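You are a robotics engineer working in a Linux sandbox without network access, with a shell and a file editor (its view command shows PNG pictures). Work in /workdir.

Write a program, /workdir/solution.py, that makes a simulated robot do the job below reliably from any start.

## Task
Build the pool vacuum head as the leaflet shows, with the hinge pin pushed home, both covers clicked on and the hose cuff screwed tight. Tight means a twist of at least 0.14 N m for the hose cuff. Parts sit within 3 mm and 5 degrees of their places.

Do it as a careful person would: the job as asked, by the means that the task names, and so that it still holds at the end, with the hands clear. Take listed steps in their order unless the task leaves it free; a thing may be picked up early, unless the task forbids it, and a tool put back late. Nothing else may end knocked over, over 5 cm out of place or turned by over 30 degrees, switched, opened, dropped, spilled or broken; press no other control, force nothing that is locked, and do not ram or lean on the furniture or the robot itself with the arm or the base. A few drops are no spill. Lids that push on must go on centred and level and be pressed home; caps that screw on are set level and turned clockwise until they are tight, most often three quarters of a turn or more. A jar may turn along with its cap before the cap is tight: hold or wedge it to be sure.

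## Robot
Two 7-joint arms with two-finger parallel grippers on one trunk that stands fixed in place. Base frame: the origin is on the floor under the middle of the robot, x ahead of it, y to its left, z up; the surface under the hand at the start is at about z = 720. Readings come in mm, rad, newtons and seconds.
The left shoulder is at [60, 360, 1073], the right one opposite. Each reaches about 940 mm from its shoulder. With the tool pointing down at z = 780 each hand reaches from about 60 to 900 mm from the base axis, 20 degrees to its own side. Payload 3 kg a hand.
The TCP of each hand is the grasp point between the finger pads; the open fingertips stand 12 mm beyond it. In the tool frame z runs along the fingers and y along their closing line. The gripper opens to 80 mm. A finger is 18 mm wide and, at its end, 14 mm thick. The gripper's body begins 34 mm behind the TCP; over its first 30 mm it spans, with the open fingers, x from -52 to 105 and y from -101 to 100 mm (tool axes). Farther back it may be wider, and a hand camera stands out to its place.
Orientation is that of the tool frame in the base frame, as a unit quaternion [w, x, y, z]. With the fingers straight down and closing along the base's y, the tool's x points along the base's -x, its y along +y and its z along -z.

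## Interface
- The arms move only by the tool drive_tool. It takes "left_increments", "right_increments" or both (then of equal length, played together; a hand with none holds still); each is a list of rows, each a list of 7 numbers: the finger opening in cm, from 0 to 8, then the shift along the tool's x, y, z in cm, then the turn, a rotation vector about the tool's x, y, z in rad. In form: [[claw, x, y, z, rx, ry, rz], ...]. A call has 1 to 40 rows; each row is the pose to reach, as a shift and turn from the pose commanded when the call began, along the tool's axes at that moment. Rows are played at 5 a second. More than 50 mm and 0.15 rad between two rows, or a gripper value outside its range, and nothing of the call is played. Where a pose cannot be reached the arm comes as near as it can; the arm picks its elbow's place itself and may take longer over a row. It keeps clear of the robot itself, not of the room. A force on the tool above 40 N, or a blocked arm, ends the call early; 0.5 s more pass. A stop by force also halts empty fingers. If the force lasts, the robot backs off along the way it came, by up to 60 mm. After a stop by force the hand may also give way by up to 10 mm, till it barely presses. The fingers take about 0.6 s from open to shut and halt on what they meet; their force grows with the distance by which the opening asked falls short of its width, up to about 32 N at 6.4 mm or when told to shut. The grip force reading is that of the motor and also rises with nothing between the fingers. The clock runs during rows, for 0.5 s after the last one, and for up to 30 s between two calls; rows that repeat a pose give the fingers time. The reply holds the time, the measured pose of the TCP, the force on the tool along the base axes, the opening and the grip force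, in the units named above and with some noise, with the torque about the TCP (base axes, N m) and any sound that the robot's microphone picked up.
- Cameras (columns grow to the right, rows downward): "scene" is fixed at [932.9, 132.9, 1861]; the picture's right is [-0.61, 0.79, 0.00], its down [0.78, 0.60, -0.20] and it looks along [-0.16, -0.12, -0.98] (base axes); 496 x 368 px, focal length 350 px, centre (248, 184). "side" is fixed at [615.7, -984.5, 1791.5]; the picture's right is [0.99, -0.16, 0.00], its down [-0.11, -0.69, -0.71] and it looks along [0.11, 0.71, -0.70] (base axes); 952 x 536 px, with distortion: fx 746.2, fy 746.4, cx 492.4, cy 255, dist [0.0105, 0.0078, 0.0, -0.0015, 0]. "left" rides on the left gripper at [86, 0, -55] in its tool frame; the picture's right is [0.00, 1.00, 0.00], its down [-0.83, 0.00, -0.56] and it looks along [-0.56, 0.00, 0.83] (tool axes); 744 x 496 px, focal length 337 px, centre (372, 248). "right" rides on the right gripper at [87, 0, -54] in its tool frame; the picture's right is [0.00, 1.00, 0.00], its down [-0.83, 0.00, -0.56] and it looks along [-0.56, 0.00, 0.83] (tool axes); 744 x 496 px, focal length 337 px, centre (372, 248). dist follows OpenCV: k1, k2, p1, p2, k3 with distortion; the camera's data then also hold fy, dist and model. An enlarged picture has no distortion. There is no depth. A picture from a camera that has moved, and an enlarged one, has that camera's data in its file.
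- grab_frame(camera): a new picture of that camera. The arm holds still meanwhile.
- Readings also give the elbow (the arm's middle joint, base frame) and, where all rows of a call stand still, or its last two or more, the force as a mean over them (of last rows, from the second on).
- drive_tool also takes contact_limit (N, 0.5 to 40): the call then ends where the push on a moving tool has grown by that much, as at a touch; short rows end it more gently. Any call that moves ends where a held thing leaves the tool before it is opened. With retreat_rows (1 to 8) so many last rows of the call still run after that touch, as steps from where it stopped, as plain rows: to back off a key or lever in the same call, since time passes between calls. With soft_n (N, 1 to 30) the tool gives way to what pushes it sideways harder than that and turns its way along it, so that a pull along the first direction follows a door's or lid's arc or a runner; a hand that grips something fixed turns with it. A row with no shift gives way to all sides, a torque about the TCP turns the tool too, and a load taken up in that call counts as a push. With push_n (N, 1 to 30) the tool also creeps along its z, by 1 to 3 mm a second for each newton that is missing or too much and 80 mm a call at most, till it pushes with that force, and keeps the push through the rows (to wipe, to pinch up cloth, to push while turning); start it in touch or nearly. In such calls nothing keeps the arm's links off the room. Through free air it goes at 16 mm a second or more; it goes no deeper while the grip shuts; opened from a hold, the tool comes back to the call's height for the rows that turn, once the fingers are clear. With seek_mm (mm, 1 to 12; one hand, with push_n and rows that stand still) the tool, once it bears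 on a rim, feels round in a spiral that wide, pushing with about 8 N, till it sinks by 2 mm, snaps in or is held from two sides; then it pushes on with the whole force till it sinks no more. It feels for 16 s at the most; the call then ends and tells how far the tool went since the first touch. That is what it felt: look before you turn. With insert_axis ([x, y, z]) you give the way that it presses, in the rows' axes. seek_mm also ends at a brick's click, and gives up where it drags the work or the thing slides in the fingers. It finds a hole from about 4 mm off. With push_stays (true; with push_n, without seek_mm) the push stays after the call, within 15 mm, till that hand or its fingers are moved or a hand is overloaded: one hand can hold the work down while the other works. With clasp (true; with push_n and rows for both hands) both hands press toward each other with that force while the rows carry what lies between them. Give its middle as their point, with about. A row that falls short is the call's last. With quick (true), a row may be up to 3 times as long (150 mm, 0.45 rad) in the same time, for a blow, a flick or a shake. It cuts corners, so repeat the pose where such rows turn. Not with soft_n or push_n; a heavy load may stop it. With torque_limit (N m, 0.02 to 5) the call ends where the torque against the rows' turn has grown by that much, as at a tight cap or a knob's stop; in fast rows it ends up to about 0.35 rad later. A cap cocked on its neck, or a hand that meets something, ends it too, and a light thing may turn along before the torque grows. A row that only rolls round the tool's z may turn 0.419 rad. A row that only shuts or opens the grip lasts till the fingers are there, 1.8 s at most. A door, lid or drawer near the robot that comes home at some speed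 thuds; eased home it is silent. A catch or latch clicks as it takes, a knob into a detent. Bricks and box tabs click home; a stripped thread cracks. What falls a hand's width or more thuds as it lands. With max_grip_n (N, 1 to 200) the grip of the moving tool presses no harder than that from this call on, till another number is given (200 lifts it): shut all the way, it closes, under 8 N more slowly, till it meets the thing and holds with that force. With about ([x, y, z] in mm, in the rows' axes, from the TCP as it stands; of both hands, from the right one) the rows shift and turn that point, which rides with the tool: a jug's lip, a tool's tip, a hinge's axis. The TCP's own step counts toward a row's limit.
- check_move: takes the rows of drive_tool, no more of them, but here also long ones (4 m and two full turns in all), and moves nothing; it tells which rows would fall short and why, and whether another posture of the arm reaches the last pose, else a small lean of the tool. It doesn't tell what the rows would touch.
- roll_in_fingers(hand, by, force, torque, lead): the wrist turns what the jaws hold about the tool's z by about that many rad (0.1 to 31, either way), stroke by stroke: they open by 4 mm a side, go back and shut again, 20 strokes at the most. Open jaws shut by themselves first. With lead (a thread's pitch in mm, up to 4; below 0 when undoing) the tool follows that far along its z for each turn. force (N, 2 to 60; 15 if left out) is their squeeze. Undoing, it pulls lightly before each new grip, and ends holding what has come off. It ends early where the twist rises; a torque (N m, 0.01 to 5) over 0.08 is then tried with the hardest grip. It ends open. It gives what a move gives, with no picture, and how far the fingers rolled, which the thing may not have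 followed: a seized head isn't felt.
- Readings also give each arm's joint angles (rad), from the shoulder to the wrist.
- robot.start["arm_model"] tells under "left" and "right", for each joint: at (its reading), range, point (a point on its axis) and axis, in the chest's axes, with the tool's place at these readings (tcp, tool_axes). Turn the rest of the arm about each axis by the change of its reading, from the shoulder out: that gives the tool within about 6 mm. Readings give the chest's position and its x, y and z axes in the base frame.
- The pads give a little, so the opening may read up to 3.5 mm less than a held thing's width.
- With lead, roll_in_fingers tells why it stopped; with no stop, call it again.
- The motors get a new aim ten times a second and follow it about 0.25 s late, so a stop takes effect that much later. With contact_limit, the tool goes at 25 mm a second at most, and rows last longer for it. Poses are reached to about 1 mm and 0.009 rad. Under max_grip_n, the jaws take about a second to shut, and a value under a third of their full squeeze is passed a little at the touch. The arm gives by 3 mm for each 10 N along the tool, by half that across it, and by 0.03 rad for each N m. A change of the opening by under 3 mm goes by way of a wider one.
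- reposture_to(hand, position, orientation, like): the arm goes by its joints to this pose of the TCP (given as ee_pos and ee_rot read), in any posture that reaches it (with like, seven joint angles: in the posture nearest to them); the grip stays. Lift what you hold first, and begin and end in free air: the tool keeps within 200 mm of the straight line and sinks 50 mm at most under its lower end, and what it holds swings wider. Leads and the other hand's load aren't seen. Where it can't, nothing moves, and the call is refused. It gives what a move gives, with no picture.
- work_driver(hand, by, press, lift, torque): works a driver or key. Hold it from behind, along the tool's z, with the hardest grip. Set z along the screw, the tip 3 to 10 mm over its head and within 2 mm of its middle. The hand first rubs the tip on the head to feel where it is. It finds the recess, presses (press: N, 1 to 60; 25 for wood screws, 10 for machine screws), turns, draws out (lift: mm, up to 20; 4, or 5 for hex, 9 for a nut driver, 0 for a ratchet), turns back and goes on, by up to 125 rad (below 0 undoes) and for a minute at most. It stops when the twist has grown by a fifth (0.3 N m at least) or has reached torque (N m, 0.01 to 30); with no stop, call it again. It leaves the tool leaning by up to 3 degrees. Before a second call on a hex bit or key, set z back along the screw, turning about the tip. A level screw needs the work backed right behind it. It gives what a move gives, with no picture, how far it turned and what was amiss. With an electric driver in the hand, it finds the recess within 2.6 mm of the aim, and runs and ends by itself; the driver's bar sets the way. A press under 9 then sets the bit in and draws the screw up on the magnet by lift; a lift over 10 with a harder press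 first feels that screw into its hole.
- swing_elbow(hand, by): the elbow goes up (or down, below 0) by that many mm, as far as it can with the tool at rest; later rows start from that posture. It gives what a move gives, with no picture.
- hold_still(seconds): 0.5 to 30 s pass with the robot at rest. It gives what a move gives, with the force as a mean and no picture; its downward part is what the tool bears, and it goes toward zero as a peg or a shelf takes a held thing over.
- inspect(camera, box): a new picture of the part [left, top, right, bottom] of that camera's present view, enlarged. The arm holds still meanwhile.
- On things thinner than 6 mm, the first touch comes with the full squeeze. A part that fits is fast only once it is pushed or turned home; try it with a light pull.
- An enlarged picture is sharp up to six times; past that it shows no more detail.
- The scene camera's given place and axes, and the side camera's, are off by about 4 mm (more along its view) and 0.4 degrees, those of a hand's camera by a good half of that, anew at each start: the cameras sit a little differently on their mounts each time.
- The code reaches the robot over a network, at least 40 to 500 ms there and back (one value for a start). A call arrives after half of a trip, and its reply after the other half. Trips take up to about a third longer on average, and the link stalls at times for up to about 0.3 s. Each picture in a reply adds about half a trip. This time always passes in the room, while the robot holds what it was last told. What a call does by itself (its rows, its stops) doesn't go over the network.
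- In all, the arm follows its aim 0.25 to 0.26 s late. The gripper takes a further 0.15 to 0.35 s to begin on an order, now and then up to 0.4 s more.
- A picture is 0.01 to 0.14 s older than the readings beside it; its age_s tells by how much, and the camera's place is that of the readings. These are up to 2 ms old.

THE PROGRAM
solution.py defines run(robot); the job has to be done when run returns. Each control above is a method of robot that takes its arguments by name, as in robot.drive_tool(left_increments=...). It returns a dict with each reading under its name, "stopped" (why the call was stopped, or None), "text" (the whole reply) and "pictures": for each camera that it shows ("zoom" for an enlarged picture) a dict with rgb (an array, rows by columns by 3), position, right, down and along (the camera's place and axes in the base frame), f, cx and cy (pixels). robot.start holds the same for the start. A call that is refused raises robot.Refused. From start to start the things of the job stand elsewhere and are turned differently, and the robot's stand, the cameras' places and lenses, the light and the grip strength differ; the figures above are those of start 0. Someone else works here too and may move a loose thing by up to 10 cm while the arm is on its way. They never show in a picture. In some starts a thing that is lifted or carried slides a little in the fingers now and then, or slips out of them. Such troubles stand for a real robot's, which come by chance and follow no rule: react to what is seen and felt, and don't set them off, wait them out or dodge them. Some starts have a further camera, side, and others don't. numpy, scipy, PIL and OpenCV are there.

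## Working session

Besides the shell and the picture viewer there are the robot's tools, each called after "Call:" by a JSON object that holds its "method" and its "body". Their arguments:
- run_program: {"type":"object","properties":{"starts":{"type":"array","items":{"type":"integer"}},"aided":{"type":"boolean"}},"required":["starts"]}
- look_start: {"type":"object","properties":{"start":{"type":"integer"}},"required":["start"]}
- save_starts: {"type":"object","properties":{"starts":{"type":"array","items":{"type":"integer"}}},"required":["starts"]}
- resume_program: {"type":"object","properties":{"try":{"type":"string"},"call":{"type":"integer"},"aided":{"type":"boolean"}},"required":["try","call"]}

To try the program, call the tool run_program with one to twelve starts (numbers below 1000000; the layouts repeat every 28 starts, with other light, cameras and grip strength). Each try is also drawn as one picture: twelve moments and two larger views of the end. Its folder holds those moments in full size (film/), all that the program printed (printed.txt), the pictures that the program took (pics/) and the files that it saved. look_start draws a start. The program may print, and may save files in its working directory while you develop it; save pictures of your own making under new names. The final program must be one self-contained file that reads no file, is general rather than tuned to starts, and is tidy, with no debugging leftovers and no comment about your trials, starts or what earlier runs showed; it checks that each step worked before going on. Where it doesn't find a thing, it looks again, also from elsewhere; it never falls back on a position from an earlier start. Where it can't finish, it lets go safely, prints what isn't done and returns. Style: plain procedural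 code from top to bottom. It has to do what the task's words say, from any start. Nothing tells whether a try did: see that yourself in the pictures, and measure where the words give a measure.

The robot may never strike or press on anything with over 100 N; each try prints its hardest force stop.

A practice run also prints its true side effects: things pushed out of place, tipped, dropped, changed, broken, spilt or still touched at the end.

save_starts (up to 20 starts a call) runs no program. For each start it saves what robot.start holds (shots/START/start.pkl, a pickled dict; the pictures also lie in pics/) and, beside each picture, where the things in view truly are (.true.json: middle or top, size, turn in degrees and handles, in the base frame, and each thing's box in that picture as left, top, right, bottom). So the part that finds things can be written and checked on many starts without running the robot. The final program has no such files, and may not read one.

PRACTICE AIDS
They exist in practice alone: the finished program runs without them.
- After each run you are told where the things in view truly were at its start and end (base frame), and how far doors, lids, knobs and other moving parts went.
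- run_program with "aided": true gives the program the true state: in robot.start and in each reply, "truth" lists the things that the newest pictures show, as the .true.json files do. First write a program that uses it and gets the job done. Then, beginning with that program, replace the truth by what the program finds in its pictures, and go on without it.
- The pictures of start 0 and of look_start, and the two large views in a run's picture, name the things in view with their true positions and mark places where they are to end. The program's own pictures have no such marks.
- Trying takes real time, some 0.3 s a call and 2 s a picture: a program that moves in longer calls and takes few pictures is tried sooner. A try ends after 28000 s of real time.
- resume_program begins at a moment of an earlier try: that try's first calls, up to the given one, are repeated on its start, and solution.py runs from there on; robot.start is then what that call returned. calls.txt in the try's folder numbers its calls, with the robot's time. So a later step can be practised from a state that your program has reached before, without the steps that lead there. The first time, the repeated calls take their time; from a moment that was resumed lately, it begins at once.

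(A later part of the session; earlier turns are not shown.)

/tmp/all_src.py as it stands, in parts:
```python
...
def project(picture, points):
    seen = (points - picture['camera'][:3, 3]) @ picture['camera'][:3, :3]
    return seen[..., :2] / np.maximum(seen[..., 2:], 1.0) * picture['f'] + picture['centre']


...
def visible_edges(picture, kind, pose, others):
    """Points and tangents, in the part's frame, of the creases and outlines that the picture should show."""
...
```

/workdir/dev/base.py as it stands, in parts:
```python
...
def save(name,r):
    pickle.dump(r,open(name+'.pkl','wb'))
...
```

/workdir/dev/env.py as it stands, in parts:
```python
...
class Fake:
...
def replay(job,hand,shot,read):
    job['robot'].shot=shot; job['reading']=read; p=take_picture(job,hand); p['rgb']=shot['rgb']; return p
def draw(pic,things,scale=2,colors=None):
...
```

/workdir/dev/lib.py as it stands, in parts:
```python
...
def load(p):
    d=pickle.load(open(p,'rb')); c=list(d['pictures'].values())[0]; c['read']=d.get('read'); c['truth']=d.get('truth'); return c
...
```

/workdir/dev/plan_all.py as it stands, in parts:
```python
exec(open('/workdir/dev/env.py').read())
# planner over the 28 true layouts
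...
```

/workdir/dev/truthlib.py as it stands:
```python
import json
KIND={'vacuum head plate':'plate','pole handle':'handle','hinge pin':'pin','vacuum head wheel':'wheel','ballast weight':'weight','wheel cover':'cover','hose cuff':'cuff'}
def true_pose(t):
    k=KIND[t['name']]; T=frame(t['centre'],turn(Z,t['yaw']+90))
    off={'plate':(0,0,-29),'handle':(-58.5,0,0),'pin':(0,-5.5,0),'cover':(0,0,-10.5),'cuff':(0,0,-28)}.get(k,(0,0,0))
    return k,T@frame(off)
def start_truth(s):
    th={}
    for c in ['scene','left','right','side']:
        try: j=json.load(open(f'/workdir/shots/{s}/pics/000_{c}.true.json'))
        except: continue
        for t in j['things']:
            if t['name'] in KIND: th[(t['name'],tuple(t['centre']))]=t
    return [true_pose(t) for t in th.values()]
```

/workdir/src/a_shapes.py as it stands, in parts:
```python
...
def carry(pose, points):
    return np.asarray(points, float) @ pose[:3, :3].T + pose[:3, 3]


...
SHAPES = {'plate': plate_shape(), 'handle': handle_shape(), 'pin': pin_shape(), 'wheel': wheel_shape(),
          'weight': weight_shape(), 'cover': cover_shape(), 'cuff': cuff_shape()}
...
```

```bash
cd /workdir && cut -c1-230 runs/016_start3/log.txt | head -220
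```

```text
> survey 
  c1 t2 l 5 [640.2, 260.3, 1008.4] gap 80.3 F [0.4, 0.3, 0.7] Tz 0.0   
  c3 t7 r 16 [640.4, -258.9, 1010.5] gap 79.8 F [0.0, -0.4, 0.3] Tz 0.02   
< survey 
      plate table [739.2  24.7 719.3  -0.1   0.3   0.7]
      weight table [684.8 236.3 727.6  -0.   -0.   23.8]
      cuff table [ 717.3 -335.8  720.1   -0.    -0.     0. ]
      weight table [648.  356.7 727.6  -0.   -0.1 174.2]
      wheel table [ 851.9 -193.2  746.     0.     0.    -4.5]
      weight table [672.5 305.  727.7   0.   -0.    8.4]
      cover table [825.8 290.3 720.1  -0.   -0.    5.5]
      wheel table [ 829.6 -370.5  746.     0.     0.   171.9]
      wheel table [ 840.  -250.2  745.9    0.     0.   173.8]
      handle table [ 592.9 -213.2  733.8    0.     0.    24.1]
      cover table [896.1 447.1 720.1   0.    0.   17.9]
      weight table [620.2 470.3 727.7  -0.   -0.1 161.2]
      pin table [ 604.5 -310.9  730.2   -0.    -0.    26.1]
      wheel table [ 833.5 -309.5  746.     0.     0.    -5. ]
> shift_plate 
  > plan_move plate
  < plan_move left cost 1.4 grip [  0.    1.6 -49.2   0.    0.    0. ]
  > grasp 
    c5 t37 r 10 [448.9, -420.5, 999.4] gap 79.8 F [-0.4, 0.0, 1.1] Tz 0.0   
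    c6 t40 l 11 [738.6, 26.7, 874.2] gap 53.9 F [0.0, 0.7, -1.0] Tz -0.01   
    p[3] plate table OK share 0.83 col 0.97 moved [ 3.8 -0.3  0.8  0.2 -0.4  0. ]  true_err [ 1.9 -1.6  0. ]
    c8 t43 l 4 [743.4, 26.5, 800.3] gap 53.9 F [-0.5, 0.4, -0.6] Tz -0.02   
    p[4] plate table OK share 0.78 col 0.98 moved [-0.2 -0.1 -0.2 -0.  -0.1 -0. ]  true_err [ 1.7 -1.7 -0.1]
    c10 t45 l 3 [743.3, 26.6, 800.3] gap 53.9 F [-0.1, 0.5, -0.8] Tz 0.02   
    c11 t48 l 3 [743.1, 26.4, 769.1] gap 53.9 F [-0.8, 0.6, 0.4] Tz -0.03 {'contact_limit': 5}  
    c12 t50 l 4 [743.1, 26.5, 769.2] gap 40.5 F [0.2, -0.9, -0.4] Tz -0.01   
  < grasp True
  c13 t56 l 22 [652.0, 29.9, 769.4] gap 40.5 F [0.6, 0.0, -3.9] Tz -0.02 {'contact_limit': 12}  
  c14 t58 l 4 [652.0, 29.9, 769.4] gap 54.7 F [-0.9, -0.1, -0.5] Tz 0.01   
  c15 t60 l 6 [652.3, 30.0, 814.6] gap 54.7 F [0.6, 0.5, 0.3] Tz -0.03   
  p[5] plate table OK share 0.80 col 0.95 moved [-1.6 -3.8 -0.3  0.  -0.1 -0.2]  true_err [ 1.1 -2.2 -0.3]
< shift_plate None
> calibrate left
  c17 t64 l 8 [623.2, 79.5, 919.9] gap 54.7 F [-0.7, -0.7, 0.4] Tz -0.02   
  c19 t66 l 6 [572.9, 108.9, 877.6] gap 54.7 F [0.1, 0.1, -0.5] Tz 0.04   
  c21 t71 l 16 [639.0, 58.8, 883.2] gap 54.7 F [-0.2, -0.1, -0.3] Tz 0.01   
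  c23 t76 l 15 [683.0, 46.4, 858.0] gap 54.7 F [-0.7, 0.1, -1.0] Tz 0.03   
  c25 t80 l 15 [649.7, 76.4, 883.1] gap 54.7 F [0.1, 0.3, -0.2] Tz -0.01   
< calibrate (True, np.float64(0.78), np.float64(720.1437531859304), [[1.63, 0.47, -0.34, 0.17, -0.15, -0.0], [0.0, 0.0, 0.0, 0.0, 0.0, 0.0]])
> calibrate right
  c27 t91 l 17 [449.8, 420.8, 999.4] gap 54.7 F [-0.1, -0.5, 0.8] Tz 0.01   
  c28 t94 r 15 [634.6, -27.3, 918.9] gap 79.8 F [-0.5, 0.0, 0.1] Tz 0.0   
  c30 t97 r 6 [583.6, -56.4, 878.6] gap 79.8 F [-0.1, 0.1, -0.3] Tz 0.0   
  c32 t102 r 16 [658.3, -22.0, 882.1] gap 79.8 F [0.2, 0.8, -0.9] Tz 0.04   
  c34 t107 r 15 [691.9, 7.2, 857.6] gap 79.8 F [-0.3, -0.2, -0.7] Tz -0.02   
  c36 t111 r 15 [649.6, -6.7, 883.0] gap 79.8 F [0.7, 0.6, -0.3] Tz 0.01   
< calibrate (True, np.float64(0.8), np.float64(720.1885000552824), [[1.63, 0.47, -0.34, 0.17, -0.15, -0.0], [1.02, 0.21, 1.09, -0.28, 0.08, 0.15]])
> survey 
  c38 t120 r 16 [449.7, -419.4, 1000.4] gap 79.8 F [-0.6, -0.1, -0.5] Tz -0.01   
  c39 t123 l 10 [640.3, 259.7, 1010.3] gap 54.7 F [0.3, -0.2, 0.1] Tz 0.0   
  c41 t126 r 10 [640.5, -260.9, 1009.6] gap 79.8 F [0.8, -0.8, 0.6] Tz -0.02   
< survey 
      plate table [652.4  26.6 720.1  -0.1   0.    6.7]
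      cuff table [ 719.2 -334.1  720.2   -0.    -0.     0. ]
      weight table [684.2 237.2 727.8  -0.   -0.   23.7]
      weight table [647.5 357.5 727.8  -0.   -0.1 174.1]
      wheel table [ 851.2 -193.   746.4   -0.    -0.   175. ]
      weight table [672.  305.2 727.9  -0.   -0.    6.7]
      wheel table [ 842.8 -248.7  746.1    0.     0.   174.2]
      cover table [824.6 290.9 720.2  -0.   -0.    5.5]
      wheel table [ 831.4 -368.8  746.1    0.     0.   172.8]
      handle table [ 595.3 -211.4  734.     0.     0.    24. ]
      weight table [619.9 471.2 728.   -0.   -0.1 161. ]
      pin table [ 606.7 -309.   730.3   -0.    -0.    26. ]
      wheel table [ 836.1 -308.1  746.1    0.     0.    -4.9]
      cover table [895.  447.4 720.    0.    0.   17.9]
> install ('handle', (0, 0, 46.2), 'real 119 s')
  > plan_move handle
  < plan_move right cost 1.2 grip [-57.    0.   -4.5   0.    0.    0. ]
  > grasp 
    c43 t153 l 10 [450.4, 420.3, 1000.6] gap 54.7 F [-0.1, -0.6, 0.1] Tz 0.0   
    c44 t155 r 8 [646.8, -187.9, 843.0] gap 40.9 F [0.0, 0.2, 0.3] Tz 0.02   
    p[18] handle table OK share 0.83 col 1.00 moved [-0.5  0.6  0.3 -0.   0.1 -0.1]  true_err [0.1 0.7 1.2]
    c46 t158 r 4 [644.8, -188.5, 769.2] gap 40.9 F [0.6, -0.4, 0.4] Tz 0.01   
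    p[19] handle table OK share 0.81 col 1.00 moved [-0.2  0.1 -0.  -0.  -0.1 -0. ]  true_err [-0.2  0.6  1.2]
    c48 t160 r 3 [646.7, -187.6, 770.4] gap 40.9 F [-0.1, 0.0, 0.1] Tz 0.0   
    c49 t162 r 3 [646.0, -188.2, 738.9] gap 40.9 F [0.7, 0.6, 0.2] Tz -0.01 {'contact_limit': 5}  
    c50 t164 r 4 [646.1, -188.1, 739.1] gap 25.9 F [0.5, 1.2, 0.7] Tz 0.03   
  < grasp True
  > put_in 
    c51 t167 r 11 [709.2, 34.2, 816.6] gap 25.9 F [-0.2, -0.1, -0.8] Tz 0.0   
    > line_up 
      p[20] plate table OK share 0.86 col 0.99 moved [-1.7  1.7  0.1  0.   0.  -0.1]  true_err [-0.4  0.1  0.2]
      p[20] handle right OK share 0.71 col 1.00 moved [ 0.4  0.5 -1.   0.3 -0.2 -0.1]  true_err [-0.1  0.3  0.1]
      c53 t171 r 3 [707.6, 34.8, 798.0] gap 25.9 F [-0.2, -0.3, 1.0] Tz 0.01 {'contact_limit': 4}  
      p[21] plate table OK share 0.85 col 0.99 moved [-0.2  0.2  0.  -0.   0.  -0. ]  true_err [-0.6  0.3  0.2]
      p[21] handle right OK share 0.71 col 1.00 moved [ 0.   0.  -0.1  0.2 -0.6  0.1]  true_err [-1.   0.2  1.1]
      c55 t173 r 3 [707.3, 34.7, 797.5] gap 25.9 F [-0.1, -0.7, 0.5] Tz -0.03 {'contact_limit': 4}  
    < line_up True
    > push_in 
      c56 t176 r 13 [707.2, 34.4, 771.8] gap 25.9 F [0.1, 0.6, 0.9] Tz -0.05 {'contact_limit': 4} STOP stopped in row 12 (right hand): the force on the tool changed by as much as was asked; the commanded pose now  
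      p[22] plate table OK share 0.80 col 0.97 moved [ 0.1 -0.1 -0.   0.   0.   0. ]  true_err [-0.4  0.2  0.2]
      p[22] handle right OK share 0.76 col 1.00 moved [ 0.  -0.  -0.1 -0.2 -0.1 -0. ]  true_err [-0.1  0.5  0.4]
    < push_in True
    c58 t179 r 4 [707.2, 34.4, 771.8] gap 33.7 F [-0.6, 0.1, 0.1] Tz 0.01   
    c59 t181 r 6 [706.7, 34.2, 817.5] gap 33.7 F [-0.3, -0.2, -0.6] Tz -0.02   
    c60 t184 r 4 [706.7, 34.2, 817.4] gap 69.8 F [-0.8, 0.4, 0.2] Tz 0.02   
    p[23] plate table OK share 0.89 col 0.98 moved [ 0.1  0.2 -0.1  0.   0.   0. ]  true_err [-0.4  0.4  0.1]
    p[23] handle plate OK share 0.77 col 1.00 moved [-0.3 -0.6  0.7 -1.4  0.3  0.1] place [-0.3 -0.6 46.9] true_err [-0.5  0.7  0.7]
  < put_in True
< install None
> install ('pin', (0, -19, 46.2), 'real 144 s')
  > plan_move pin
  < plan_move right cost 4.2 grip [  0. -12.  -9.   0.   0. -90.]
  > grasp 
    c62 t190 r 18 [611.5, -320.2, 837.4] gap 34.9 F [1.1, -0.4, 0.3] Tz 0.01   
    p[24] pin table OK share 0.91 col 0.98 moved [ 0.3  0.6 -0.6 -0.1  0.   0. ]  true_err [ 0.3  0.6 -0.3]
    c64 t192 r 4 [612.5, -319.5, 761.0] gap 34.9 F [0.7, -0.2, 0.4] Tz 0.02   
    p[25] pin table OK share 0.78 col 0.96 moved [-0.2  0.2 -0.1  0.  -0.  -0.1]  true_err [ 0.   0.7 -0.4]
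    c66 t194 r 3 [611.5, -319.3, 761.1] gap 34.9 F [-0.4, -0.1, -0.3] Tz -0.01   
    c67 t197 r 3 [611.0, -318.8, 739.2] gap 34.9 F [-0.4, -0.8, -0.3] Tz 0.01 {'contact_limit': 5}  
    c68 t199 r 4 [611.0, -318.8, 739.2] gap 19.5 F [-0.5, -0.5, 0.7] Tz -0.02   
  < grasp True
  > put_in 
    c69 t202 r 14 [659.8, -41.7, 797.3] gap 19.5 F [-0.1, 0.5, -0.6] Tz 0.01   
    > line_up 
      p[26] plate table OK share 0.76 col 0.94 moved [ 0.3 -0.2  0.   0.1 -0.1 -0. ]  true_err [-0.   0.2  0.1]
      p[26] pin right OK share 0.66 col 0.93 moved [-0.2 -0.5  0.4  0.2  0.  -0.5]  true_err [-0.2  0.8 -0.4]
      c71 t205 r 3 [659.8, -41.3, 775.6] gap 19.5 F [0.3, 0.6, -0.5] Tz -0.01 {'contact_limit': 4}  
      p[27] plate table OK share 0.76 col 0.95 moved [-0.  -0.1 -0.1 -0.  -0.  -0. ]  true_err [-0.1  0.1 -0. ]
      p[27] pin right OK share 0.60 col 0.89 moved [-0.  -1.5  1.2 -0.   0.   0.4]  true_err [-0.1 -0.8  0.9]
      c73 t208 r 3 [660.3, -40.3, 773.6] gap 19.5 F [-0.4, 0.3, -0.8] Tz 0.03 {'contact_limit': 4}  
      p[28] plate table OK share 0.78 col 0.95 moved [-0.   0.1  0.2  0.  -0.   0. ]  true_err [-0.1  0.2  0.2]
      p[28] pin right OK share 0.62 col 0.89 moved [-0.  -0.3  0.3 -0.2 -0.   0.1]  true_err [ 0.2 -1.   1.2]
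      c75 t210 r 3 [659.2, -40.2, 773.7] gap 19.5 F [-1.3, -0.3, -0.3] Tz 0.0 {'contact_limit': 4}  
      p[29] plate table OK share 0.76 col 0.94 moved [ 0.   0.  -0.1  0.  -0.  -0. ]  true_err [-0.1  0.2  0.1]
      p[29] pin right OK share 0.66 col 0.88 moved [-0.  -0.4  0.3 -0.2 -0.  -0. ]  true_err [ 0.5 -1.   1.5]
      c77 t212 r 3 [659.2, -40.2, 773.6] gap 19.5 F [0.5, 0.3, 0.2] Tz 0.01 {'contact_limit': 4}  
    < line_up True
    > push_in 
      c78 t214 r 19 [658.1, -30.1, 773.6] gap 19.5 F [0.3, -1.1, 0.0] Tz 0.0 {'contact_limit': 5} STOP stopped in row 6 (right hand): the force on the tool changed by as much as was asked; the commanded pose now l 
      p[30] plate table OK share 0.76 col 0.95 moved [ 1.1  4.5  0.1 -0.  -0.  -0. ]  true_err [ 0.4 -0.3  0.2]
      p[30] pin right OK share 0.61 col 0.88 moved [-0.2 -0.8  0.4 -1.2 -0.   0. ]  true_err [ 0.4 -2.   1.9]
      c80 t217 r 3 [658.9, -39.8, 772.6] gap 19.5 F [-0.1, 0.9, -0.6] Tz 0.02   
    < push_in False
    c81 t218 r 5 [660.2, -35.1, 791.2] gap 19.5 F [-0.5, -0.9, 0.2] Tz 0.0   
    > line_up 
      p[31] plate table OK share 0.77 col 0.95 moved [ 0.1  0.1 -0.1  0.  -0.   0. ]  true_err [ 0.5 -0.2  0. ]
      p[31] pin right OK share 0.59 col 0.89 moved [ 0.1  0.6 -0.2 -0.1 -0.  -0.4]  true_err [ 0.5 -2.2  1.5]
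      c83 t221 r 3 [660.4, -34.4, 772.2] gap 19.5 F [0.1, -0.6, 0.5] Tz 0.03 {'contact_limit': 4}  
      p[32] plate table OK share 0.76 col 0.95 moved [-0.1 -0.2 -0.  -0.  -0.   0. ]  true_err [ 0.4 -0.3  0. ]
      p[32] pin right OK share 0.64 col 0.87 moved [-0.  -0.1  0.   1.1  0.   0.3]  true_err [ 0.6 -1.6  1.8]
      c85 t224 r 3 [659.9, -35.1, 773.5] gap 19.5 F [0.2, -0.3, -0.6] Tz -0.02 {'contact_limit': 4}  
      p[33] plate table OK share 0.76 col 0.96 moved [-0.1 -0.1 -0.  -0.   0.  -0. ]  true_err [ 0.4 -0.4 -0. ]
      p[33] pin right OK share 0.65 col 0.88 moved [-0.  -0.1  0.1 -0.2 -0.   0. ]  true_err [ 0.1 -2.6  1.6]
      c87 t226 r 3 [659.7, -35.1, 772.4] gap 19.5 F [-0.4, 0.5, 0.4] Tz 0.02 {'contact_limit': 4}  
    < line_up True
    > push_in 
      c88 t230 r 19 [654.7, 0.4, 774.0] gap 19.5 F [0.6, 2.3, 1.6] Tz 0.02 {'contact_limit': 5} STOP stopped in row 16 (right hand): the force on the tool changed by as much as was asked; the commanded pose now  
      p[34] plate table OK share 0.67 col 0.94 moved [-0.2  5.7  0.1 -0.  -0.  -0.1]  true_err [0.5 0.3 0.1]
      p[34] pin right OK share 0.65 col 0.90 moved [-0.   0.1 -0.3 -1.5 -0.  -0. ]  true_err [-0.2 -1.8  1.9]
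      c90 t233 r 6 [659.9, -34.3, 773.6] gap 19.5 F [0.3, 1.2, 6.8] Tz -0.01   
    < push_in False
    c91 t235 r 5 [659.3, -30.3, 790.6] gap 19.5 F [-0.1, 1.1, -3.3] Tz 0.0   
    > line_up 
      p[35] plate table FAIL share 0.16 col 0.77 moved [-0.7  4.9  0.4 -0.   0.  -0.6]  true_err [ -4.8  33.1 -14.5]
    < line_up False
  < put_in False
  > put_back 
    c93 t239 r 14 [613.3, -317.4, 785.3] gap 19.6 F [-3.0, 0.0, 4.8] Tz 0.13  STOP stopped in row 14 (right hand): the force on the tool passed its limit at 44 N (the readings are from after th ['stops so far: 1, the hardest at 44
    c94 t242 r 4 [612.9, -317.7, 785.8] gap 34.7 F [-1.2, -0.3, 0.4] Tz 0.02   ['stops so far: 1, the hardest at 44 N']
    c95 t244 r 6 [613.2, -318.2, 827.5] gap 34.6 F [0.2, 0.2, -0.2] Tz 0.03   ['stops so far: 1, the hardest at 44 N']
  < put_back None
  > survey 
    c96 t247 l 10 [641.1, 259.6, 1010.4] gap 54.7 F [-1.2, -0.2, 0.2] Tz -0.03   ['heard: thud, thud, thud', 'stops so far: 1, the hardest at 44 N']
    c98 t252 r 19 [639.6, -259.2, 1010.9] gap 34.6 F [-0.3, 0.1, -0.5] Tz 0.0   ['stops so far: 1, the hardest at 44 N']
    c100 t255 l 6 [699.7, 380.7, 1011.1] gap 54.7 F [0.3, 0.4, -0.4] Tz 0.0   ['stops so far: 1, the hardest at 44 N']
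    c102 t258 r 10 [450.5, -420.1, 1000.0] gap 34.6 F [0.6, -0.3, 0.1] Tz 0.01   ['stops so far: 1, the hardest at 44 N']
    c103 t261 l 11 [600.7, 90.2, 1009.8] gap 54.7 F [0.0, 0.5, 0.2] Tz -0.01   ['stops so far: 1, the hardest at 44 N']
    c105 t265 l 13 [450.1, 419.3, 1000.9] gap 54.7 F [-0.4, -0.2, -0.1] Tz 0.02   ['stops so far: 1, the hardest at 44 N']
    c106 t268 r 10 [699.7, -360.0, 1009.1] gap 34.6 F [-0.1, -0.1, -1.8] Tz -0.01   ['stops so far: 1, the hardest at 44 N']
    c108 t271 r 11 [600.2, -89.8, 1011.5] gap 34.6 F [0.2, 0.4, 0.6] Tz 0.01   ['stops so far: 1, the hardest at 44 N']
    c110 t276 r 13 [449.1, -420.0, 1000.3] gap 34.6 F [-0.3, -0.7, 1.0] Tz -0.03   ['stops so far: 1, the hardest at 44 N']
    c111 t279 l 13 [660.9, 198.9, 1010.7] gap 54.7 F [-0.3, 0.0, -0.5] Tz -0.02   ['stops so far: 1, the hardest at 44 N']
    c113 t285 l 24 [700.2, 250.8, 1010.4] gap 54.7 F [0.1, 0.6, -0.1] Tz -0.02   ['stops so far: 1, the hardest at 44 N']
    c115 t289 l 14 [449.6, 419.3, 999.2] gap 54.7 F [-0.6, 0.1, 0.4] Tz -0.02   ['stops so far: 1, the hardest at 44 N']
    c116 t292 r 12 [659.7, -199.6, 1009.9] gap 34.6 F [-0.3, -0.3, -0.1] Tz -0.01   ['stops so far: 1, the hardest at 44 N']
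    c118 t298 r 24 [700.2, -250.0, 1010.7] gap 34.6 F [0.9, 0.2, -0.4] Tz 0.04   ['stops so far: 1, the hardest at 44 N']
c120 t303 r 14 [450.0, -419.5, 1000.2] gap 34.6 F [0.3, -0.7, -0.1] Tz -0.04   ['stops so far: 1, the hardest at 44 N']
```

```bash
cd /workdir && cat >> dev/env.py <<'EOF'
def load_pic(run,n):
    d=pickle.load(open(f'{run}/p{n:03d}.pkl','rb')); job=d['job']; job['robot']=Fake(None)
    shot=dict(d['shot'],rgb=cv2.imread(f'{run}/p{n:03d}.png')[...,::-1].copy())
    pic=replay(job,d['hand'],shot,job['reading']); pic['truth']=d['truth']; pic['call']=d['call']
    return job,pic
def fits(run): return pickle.load(open(f'{run}/fits.pkl','rb'))
EOF
cat > dev/show.py <<'EOF'
# show.py RUN [-k kind] [-c cols] [-r raw] n n n : overlays of the logged fits
exec(open('/workdir/dev/env.py').read())
a=sys.argv[1:]; run=glob.glob('/workdir/runs/'+a.pop(0))[0]; kind=None; cols=2; raw=False
while a[0].startswith('-'):
    o=a.pop(0)
    if o=='-k': kind=a.pop(0)
    if o=='-c': cols=int(a.pop(0))
    if o=='-r': raw=True
F=fits(run); ims=[]
for n in map(int,a):
    job,pic=load_pic(run,n)
    th=[{'kind':f['kind'],'pose':f['pose'],'others':f['others'],'c':(0,255,0) if f['ok'] else (255,0,255)} for f in F if n in f['n']]
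    sel=[t for t in th if t['kind']==kind]
    if sel:
        px=project(pic,carry(sel[-1]['pose'],SHAPES[kind]['corners'])).clip(0,pic['size']); c=(px.min(0)+px.max(0))/2
        w=min(744,max((px.max(0)-px.min(0))*(1,1.5))*1.3); x0=int(np.clip(c[0]-w/2,0,744-w)); y0=int(np.clip(c[1]-w/3,0,496-w/1.5)); w=int(w); h=int(w/1.5)
        pic['rgb']=pic['rgb'][y0:y0+h,x0:x0+w]; sc=744/w
        im=cv2.resize(pic['rgb'],(744,496),interpolation=cv2.INTER_CUBIC)
        for t in [] if raw else th:
            pts,_=visible_edges(pic,t['kind'],t['pose'],t['others'])
            for u,v in ((project(pic,carry(t['pose'],pts))-(x0,y0)+.5)*(744/w,496/h)-.5): cv2.circle(im,(int(u*8+.5),int(v*8+.5)),9,t['c'],-1,cv2.LINE_AA,3)
    else: im=draw(pic,[] if raw else th,1)
    cv2.putText(im,str(n),(5,22),0,.7,(255,255,0),2); ims.append(im)
while len(ims)%cols: ims.append(ims[0]*0)
Image.fromarray(np.vstack([np.hstack(ims[i:i+cols]) for i in range(0,len(ims),cols)])).save('/workdir/m0.png')
EOF
python dev/show.py 016_start3 -k pin 25 26 29 34
```

```text
(no output)
```

View /workdir/m0.png

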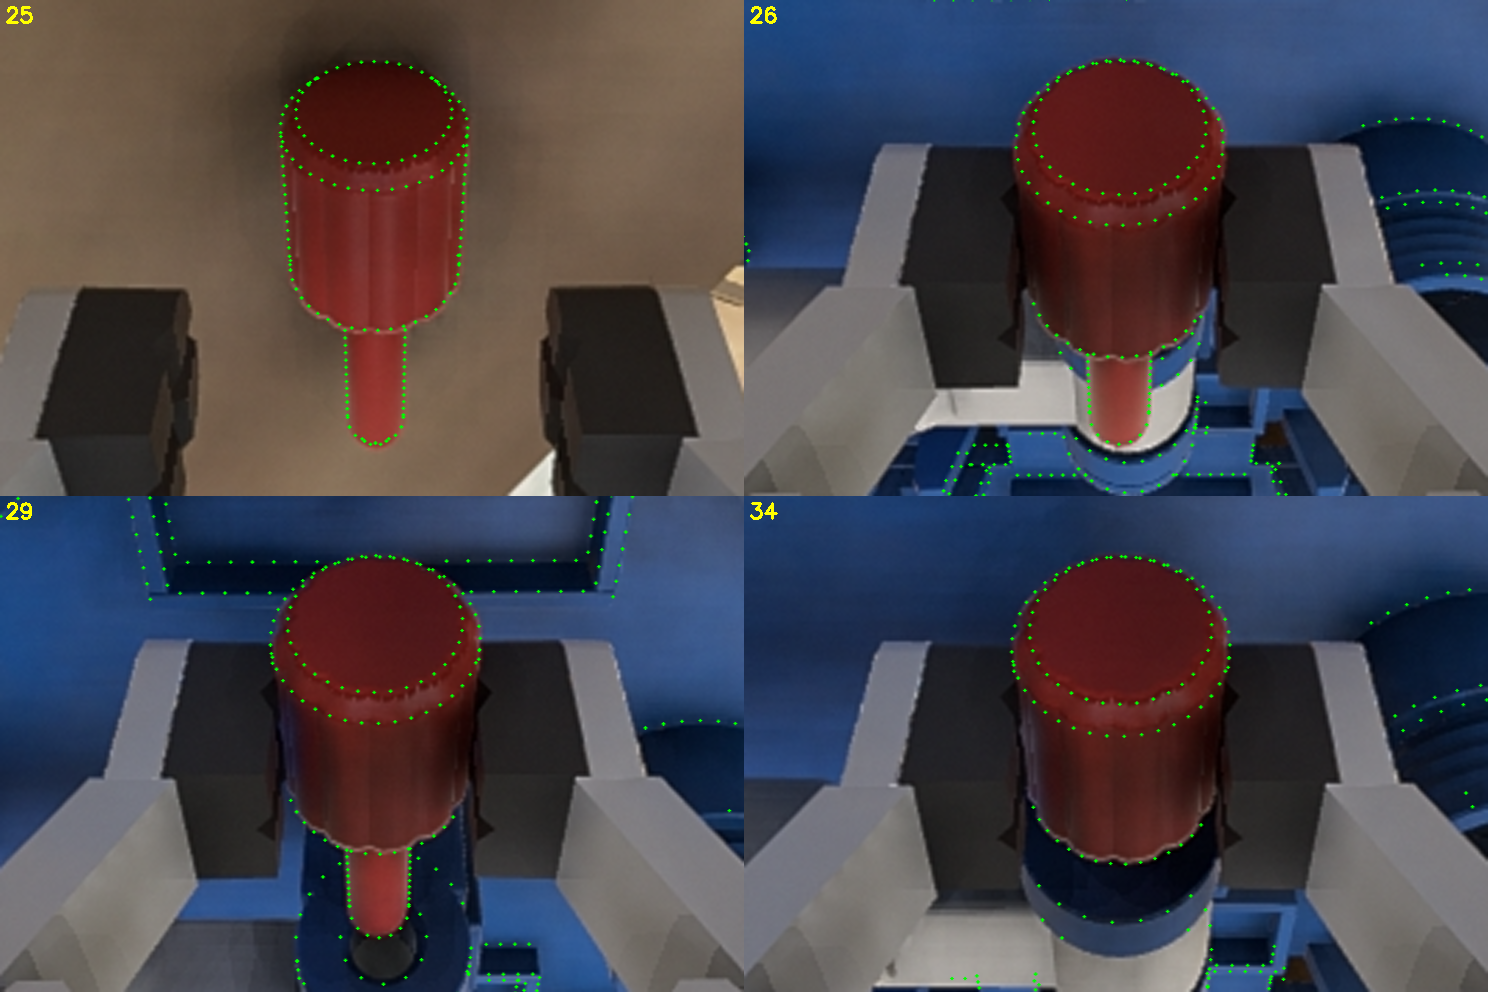

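```bash
cd /workdir && grep -h -o "stopped in row[^']*" runs/*/printed.txt runs/*/calls.txt 2>/dev/null | sed 's/row [0-9]*/row N/' | sort | uniq -c | sort -rn | cut -c1-400 | head; ls runs/016_start3 | head -8; sed -n 56,57p runs/016_start3/calls.txt | cut -c1-500; python - <<'EOF'
import pickle
d=pickle.load(open('/workdir/runs/016_start3/p030.pkl','rb')); print(d['job']['reading']['stopped']); print(list(d['job']['reading']))
EOF
cat dev/e11.py | head -60
```

```text
     10 stopped in row N (right hand): the force on the tool changed by as much as was asked; the commanded pose now lies on the row
      6 stopped in row N (left hand): the force on the tool changed by as much as was asked; the commanded pose now lies on the row
      1 stopped in row N (right hand): the torque grew by the amount asked; the commanded pose is now the measured one [
      1 stopped in row N (right hand): the torque grew by the amount asked; the commanded pose is now the measured one
      1 stopped in row N (right hand): the force on the tool changed by as muc F [-0.2, 0.3, 0.1] T [0.01, 0.0, 0.0] gap 37.2 28.8 [
      1 stopped in row N (left hand): the force on the tool changed by as much F [1.0, 0.2, -0.2] T [-0.01, 0.02, -0.01] gap 20.0 29.2 [
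      1 stopped in row N (left hand): the force on the tool changed by as much F [0.6, -1.0, -1.8] T [0.1, 0.03, 0.0] gap 13.1 29.2 [
      1 stopped in row N (left hand): the force on the tool changed by as much F [0.3, 1.7, -3.3] T [0.01, -0.07, 0.02] gap 13.3 29.1 [
      1 stopped in row N (left hand): the force on the tool changed by as much F [0.3, 0.7, -0.7] T [-0.03, 0.02, -0.04] gap 19.5 29.0 [
calls.txt
film
film.png
fits.pkl
log.txt
p001.pkl
p001.png
p002.pkl
56 176.5 s drive_tool
57 176.8 s grab_frame
stopped in row 6 (right hand): the force on the tool changed by as much as was asked; the commanded pose now lies on the row's line, as far along as the tool got
['stopped', 'text', 'time_s', 'left_ee_pos', 'left_ee_rot', 'left_force', 'left_wrist_torque', 'left_finger_gap', 'left_gripper_force', 'left_joint angles', 'left_elbow', 'right_ee_pos', 'right_ee_rot', 'right_force', 'right_wrist_torque', 'right_finger_gap', 'right_gripper_force', 'right_joint angles', 'right_elbow', "right joints allow a turn about the tool's z of", 'chest position', 'chest axes', 'stopped in row 6 (right hand)']
def pr(k,r): print(k,r['right_ee_pos'],r['right_force'],r['right_wrist_torque'],r['right_joint angles'][-1],r['stopped'],[l for l in r['text'].split('\n') if not l.startswith(('left_','right_','chest','time_s','stops so','right joints'))])
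def run(robot):
    init(robot); st.grip['right']=0
    pr('back',robot.drive_tool(right_increments=[[0,0,0,0,0,0,-.1*k] for k in list(range(1,16))+[15]*3],push_n=2))
    pr('push',robot.drive_tool(right_increments=[[0,0,0,0,0,0,0]]*6,push_n=18))
    for k in range(3):
        r=robot.drive_tool(right_increments=[[0,0,0,0,0,0,a] for a in(.1,.2,.3,.4,.4,.4,.4)],push_n=18); pr(k,r)
    now()
    r=robot.drive_tool(right_increments=[[0,0,0,0,0,0,.08*a] for a in range(1,22)],push_n=18,torque_limit=.35); pr('t',r)
    pr('hold',robot.hold_still(seconds=1))
    now()
    for k in range(6):
        r=robot.drive_tool(right_increments=[[0,0,0,0,0,0,.03]]*5,push_n=18); pr(k,r)
    now()
    st.last=r; st.pose['right']=meas('right')
    move('right',None,g=5.5,hold=3); move('right',st.pose['right'][0]+[0,0,80]); shot('right','c4'); now()
```

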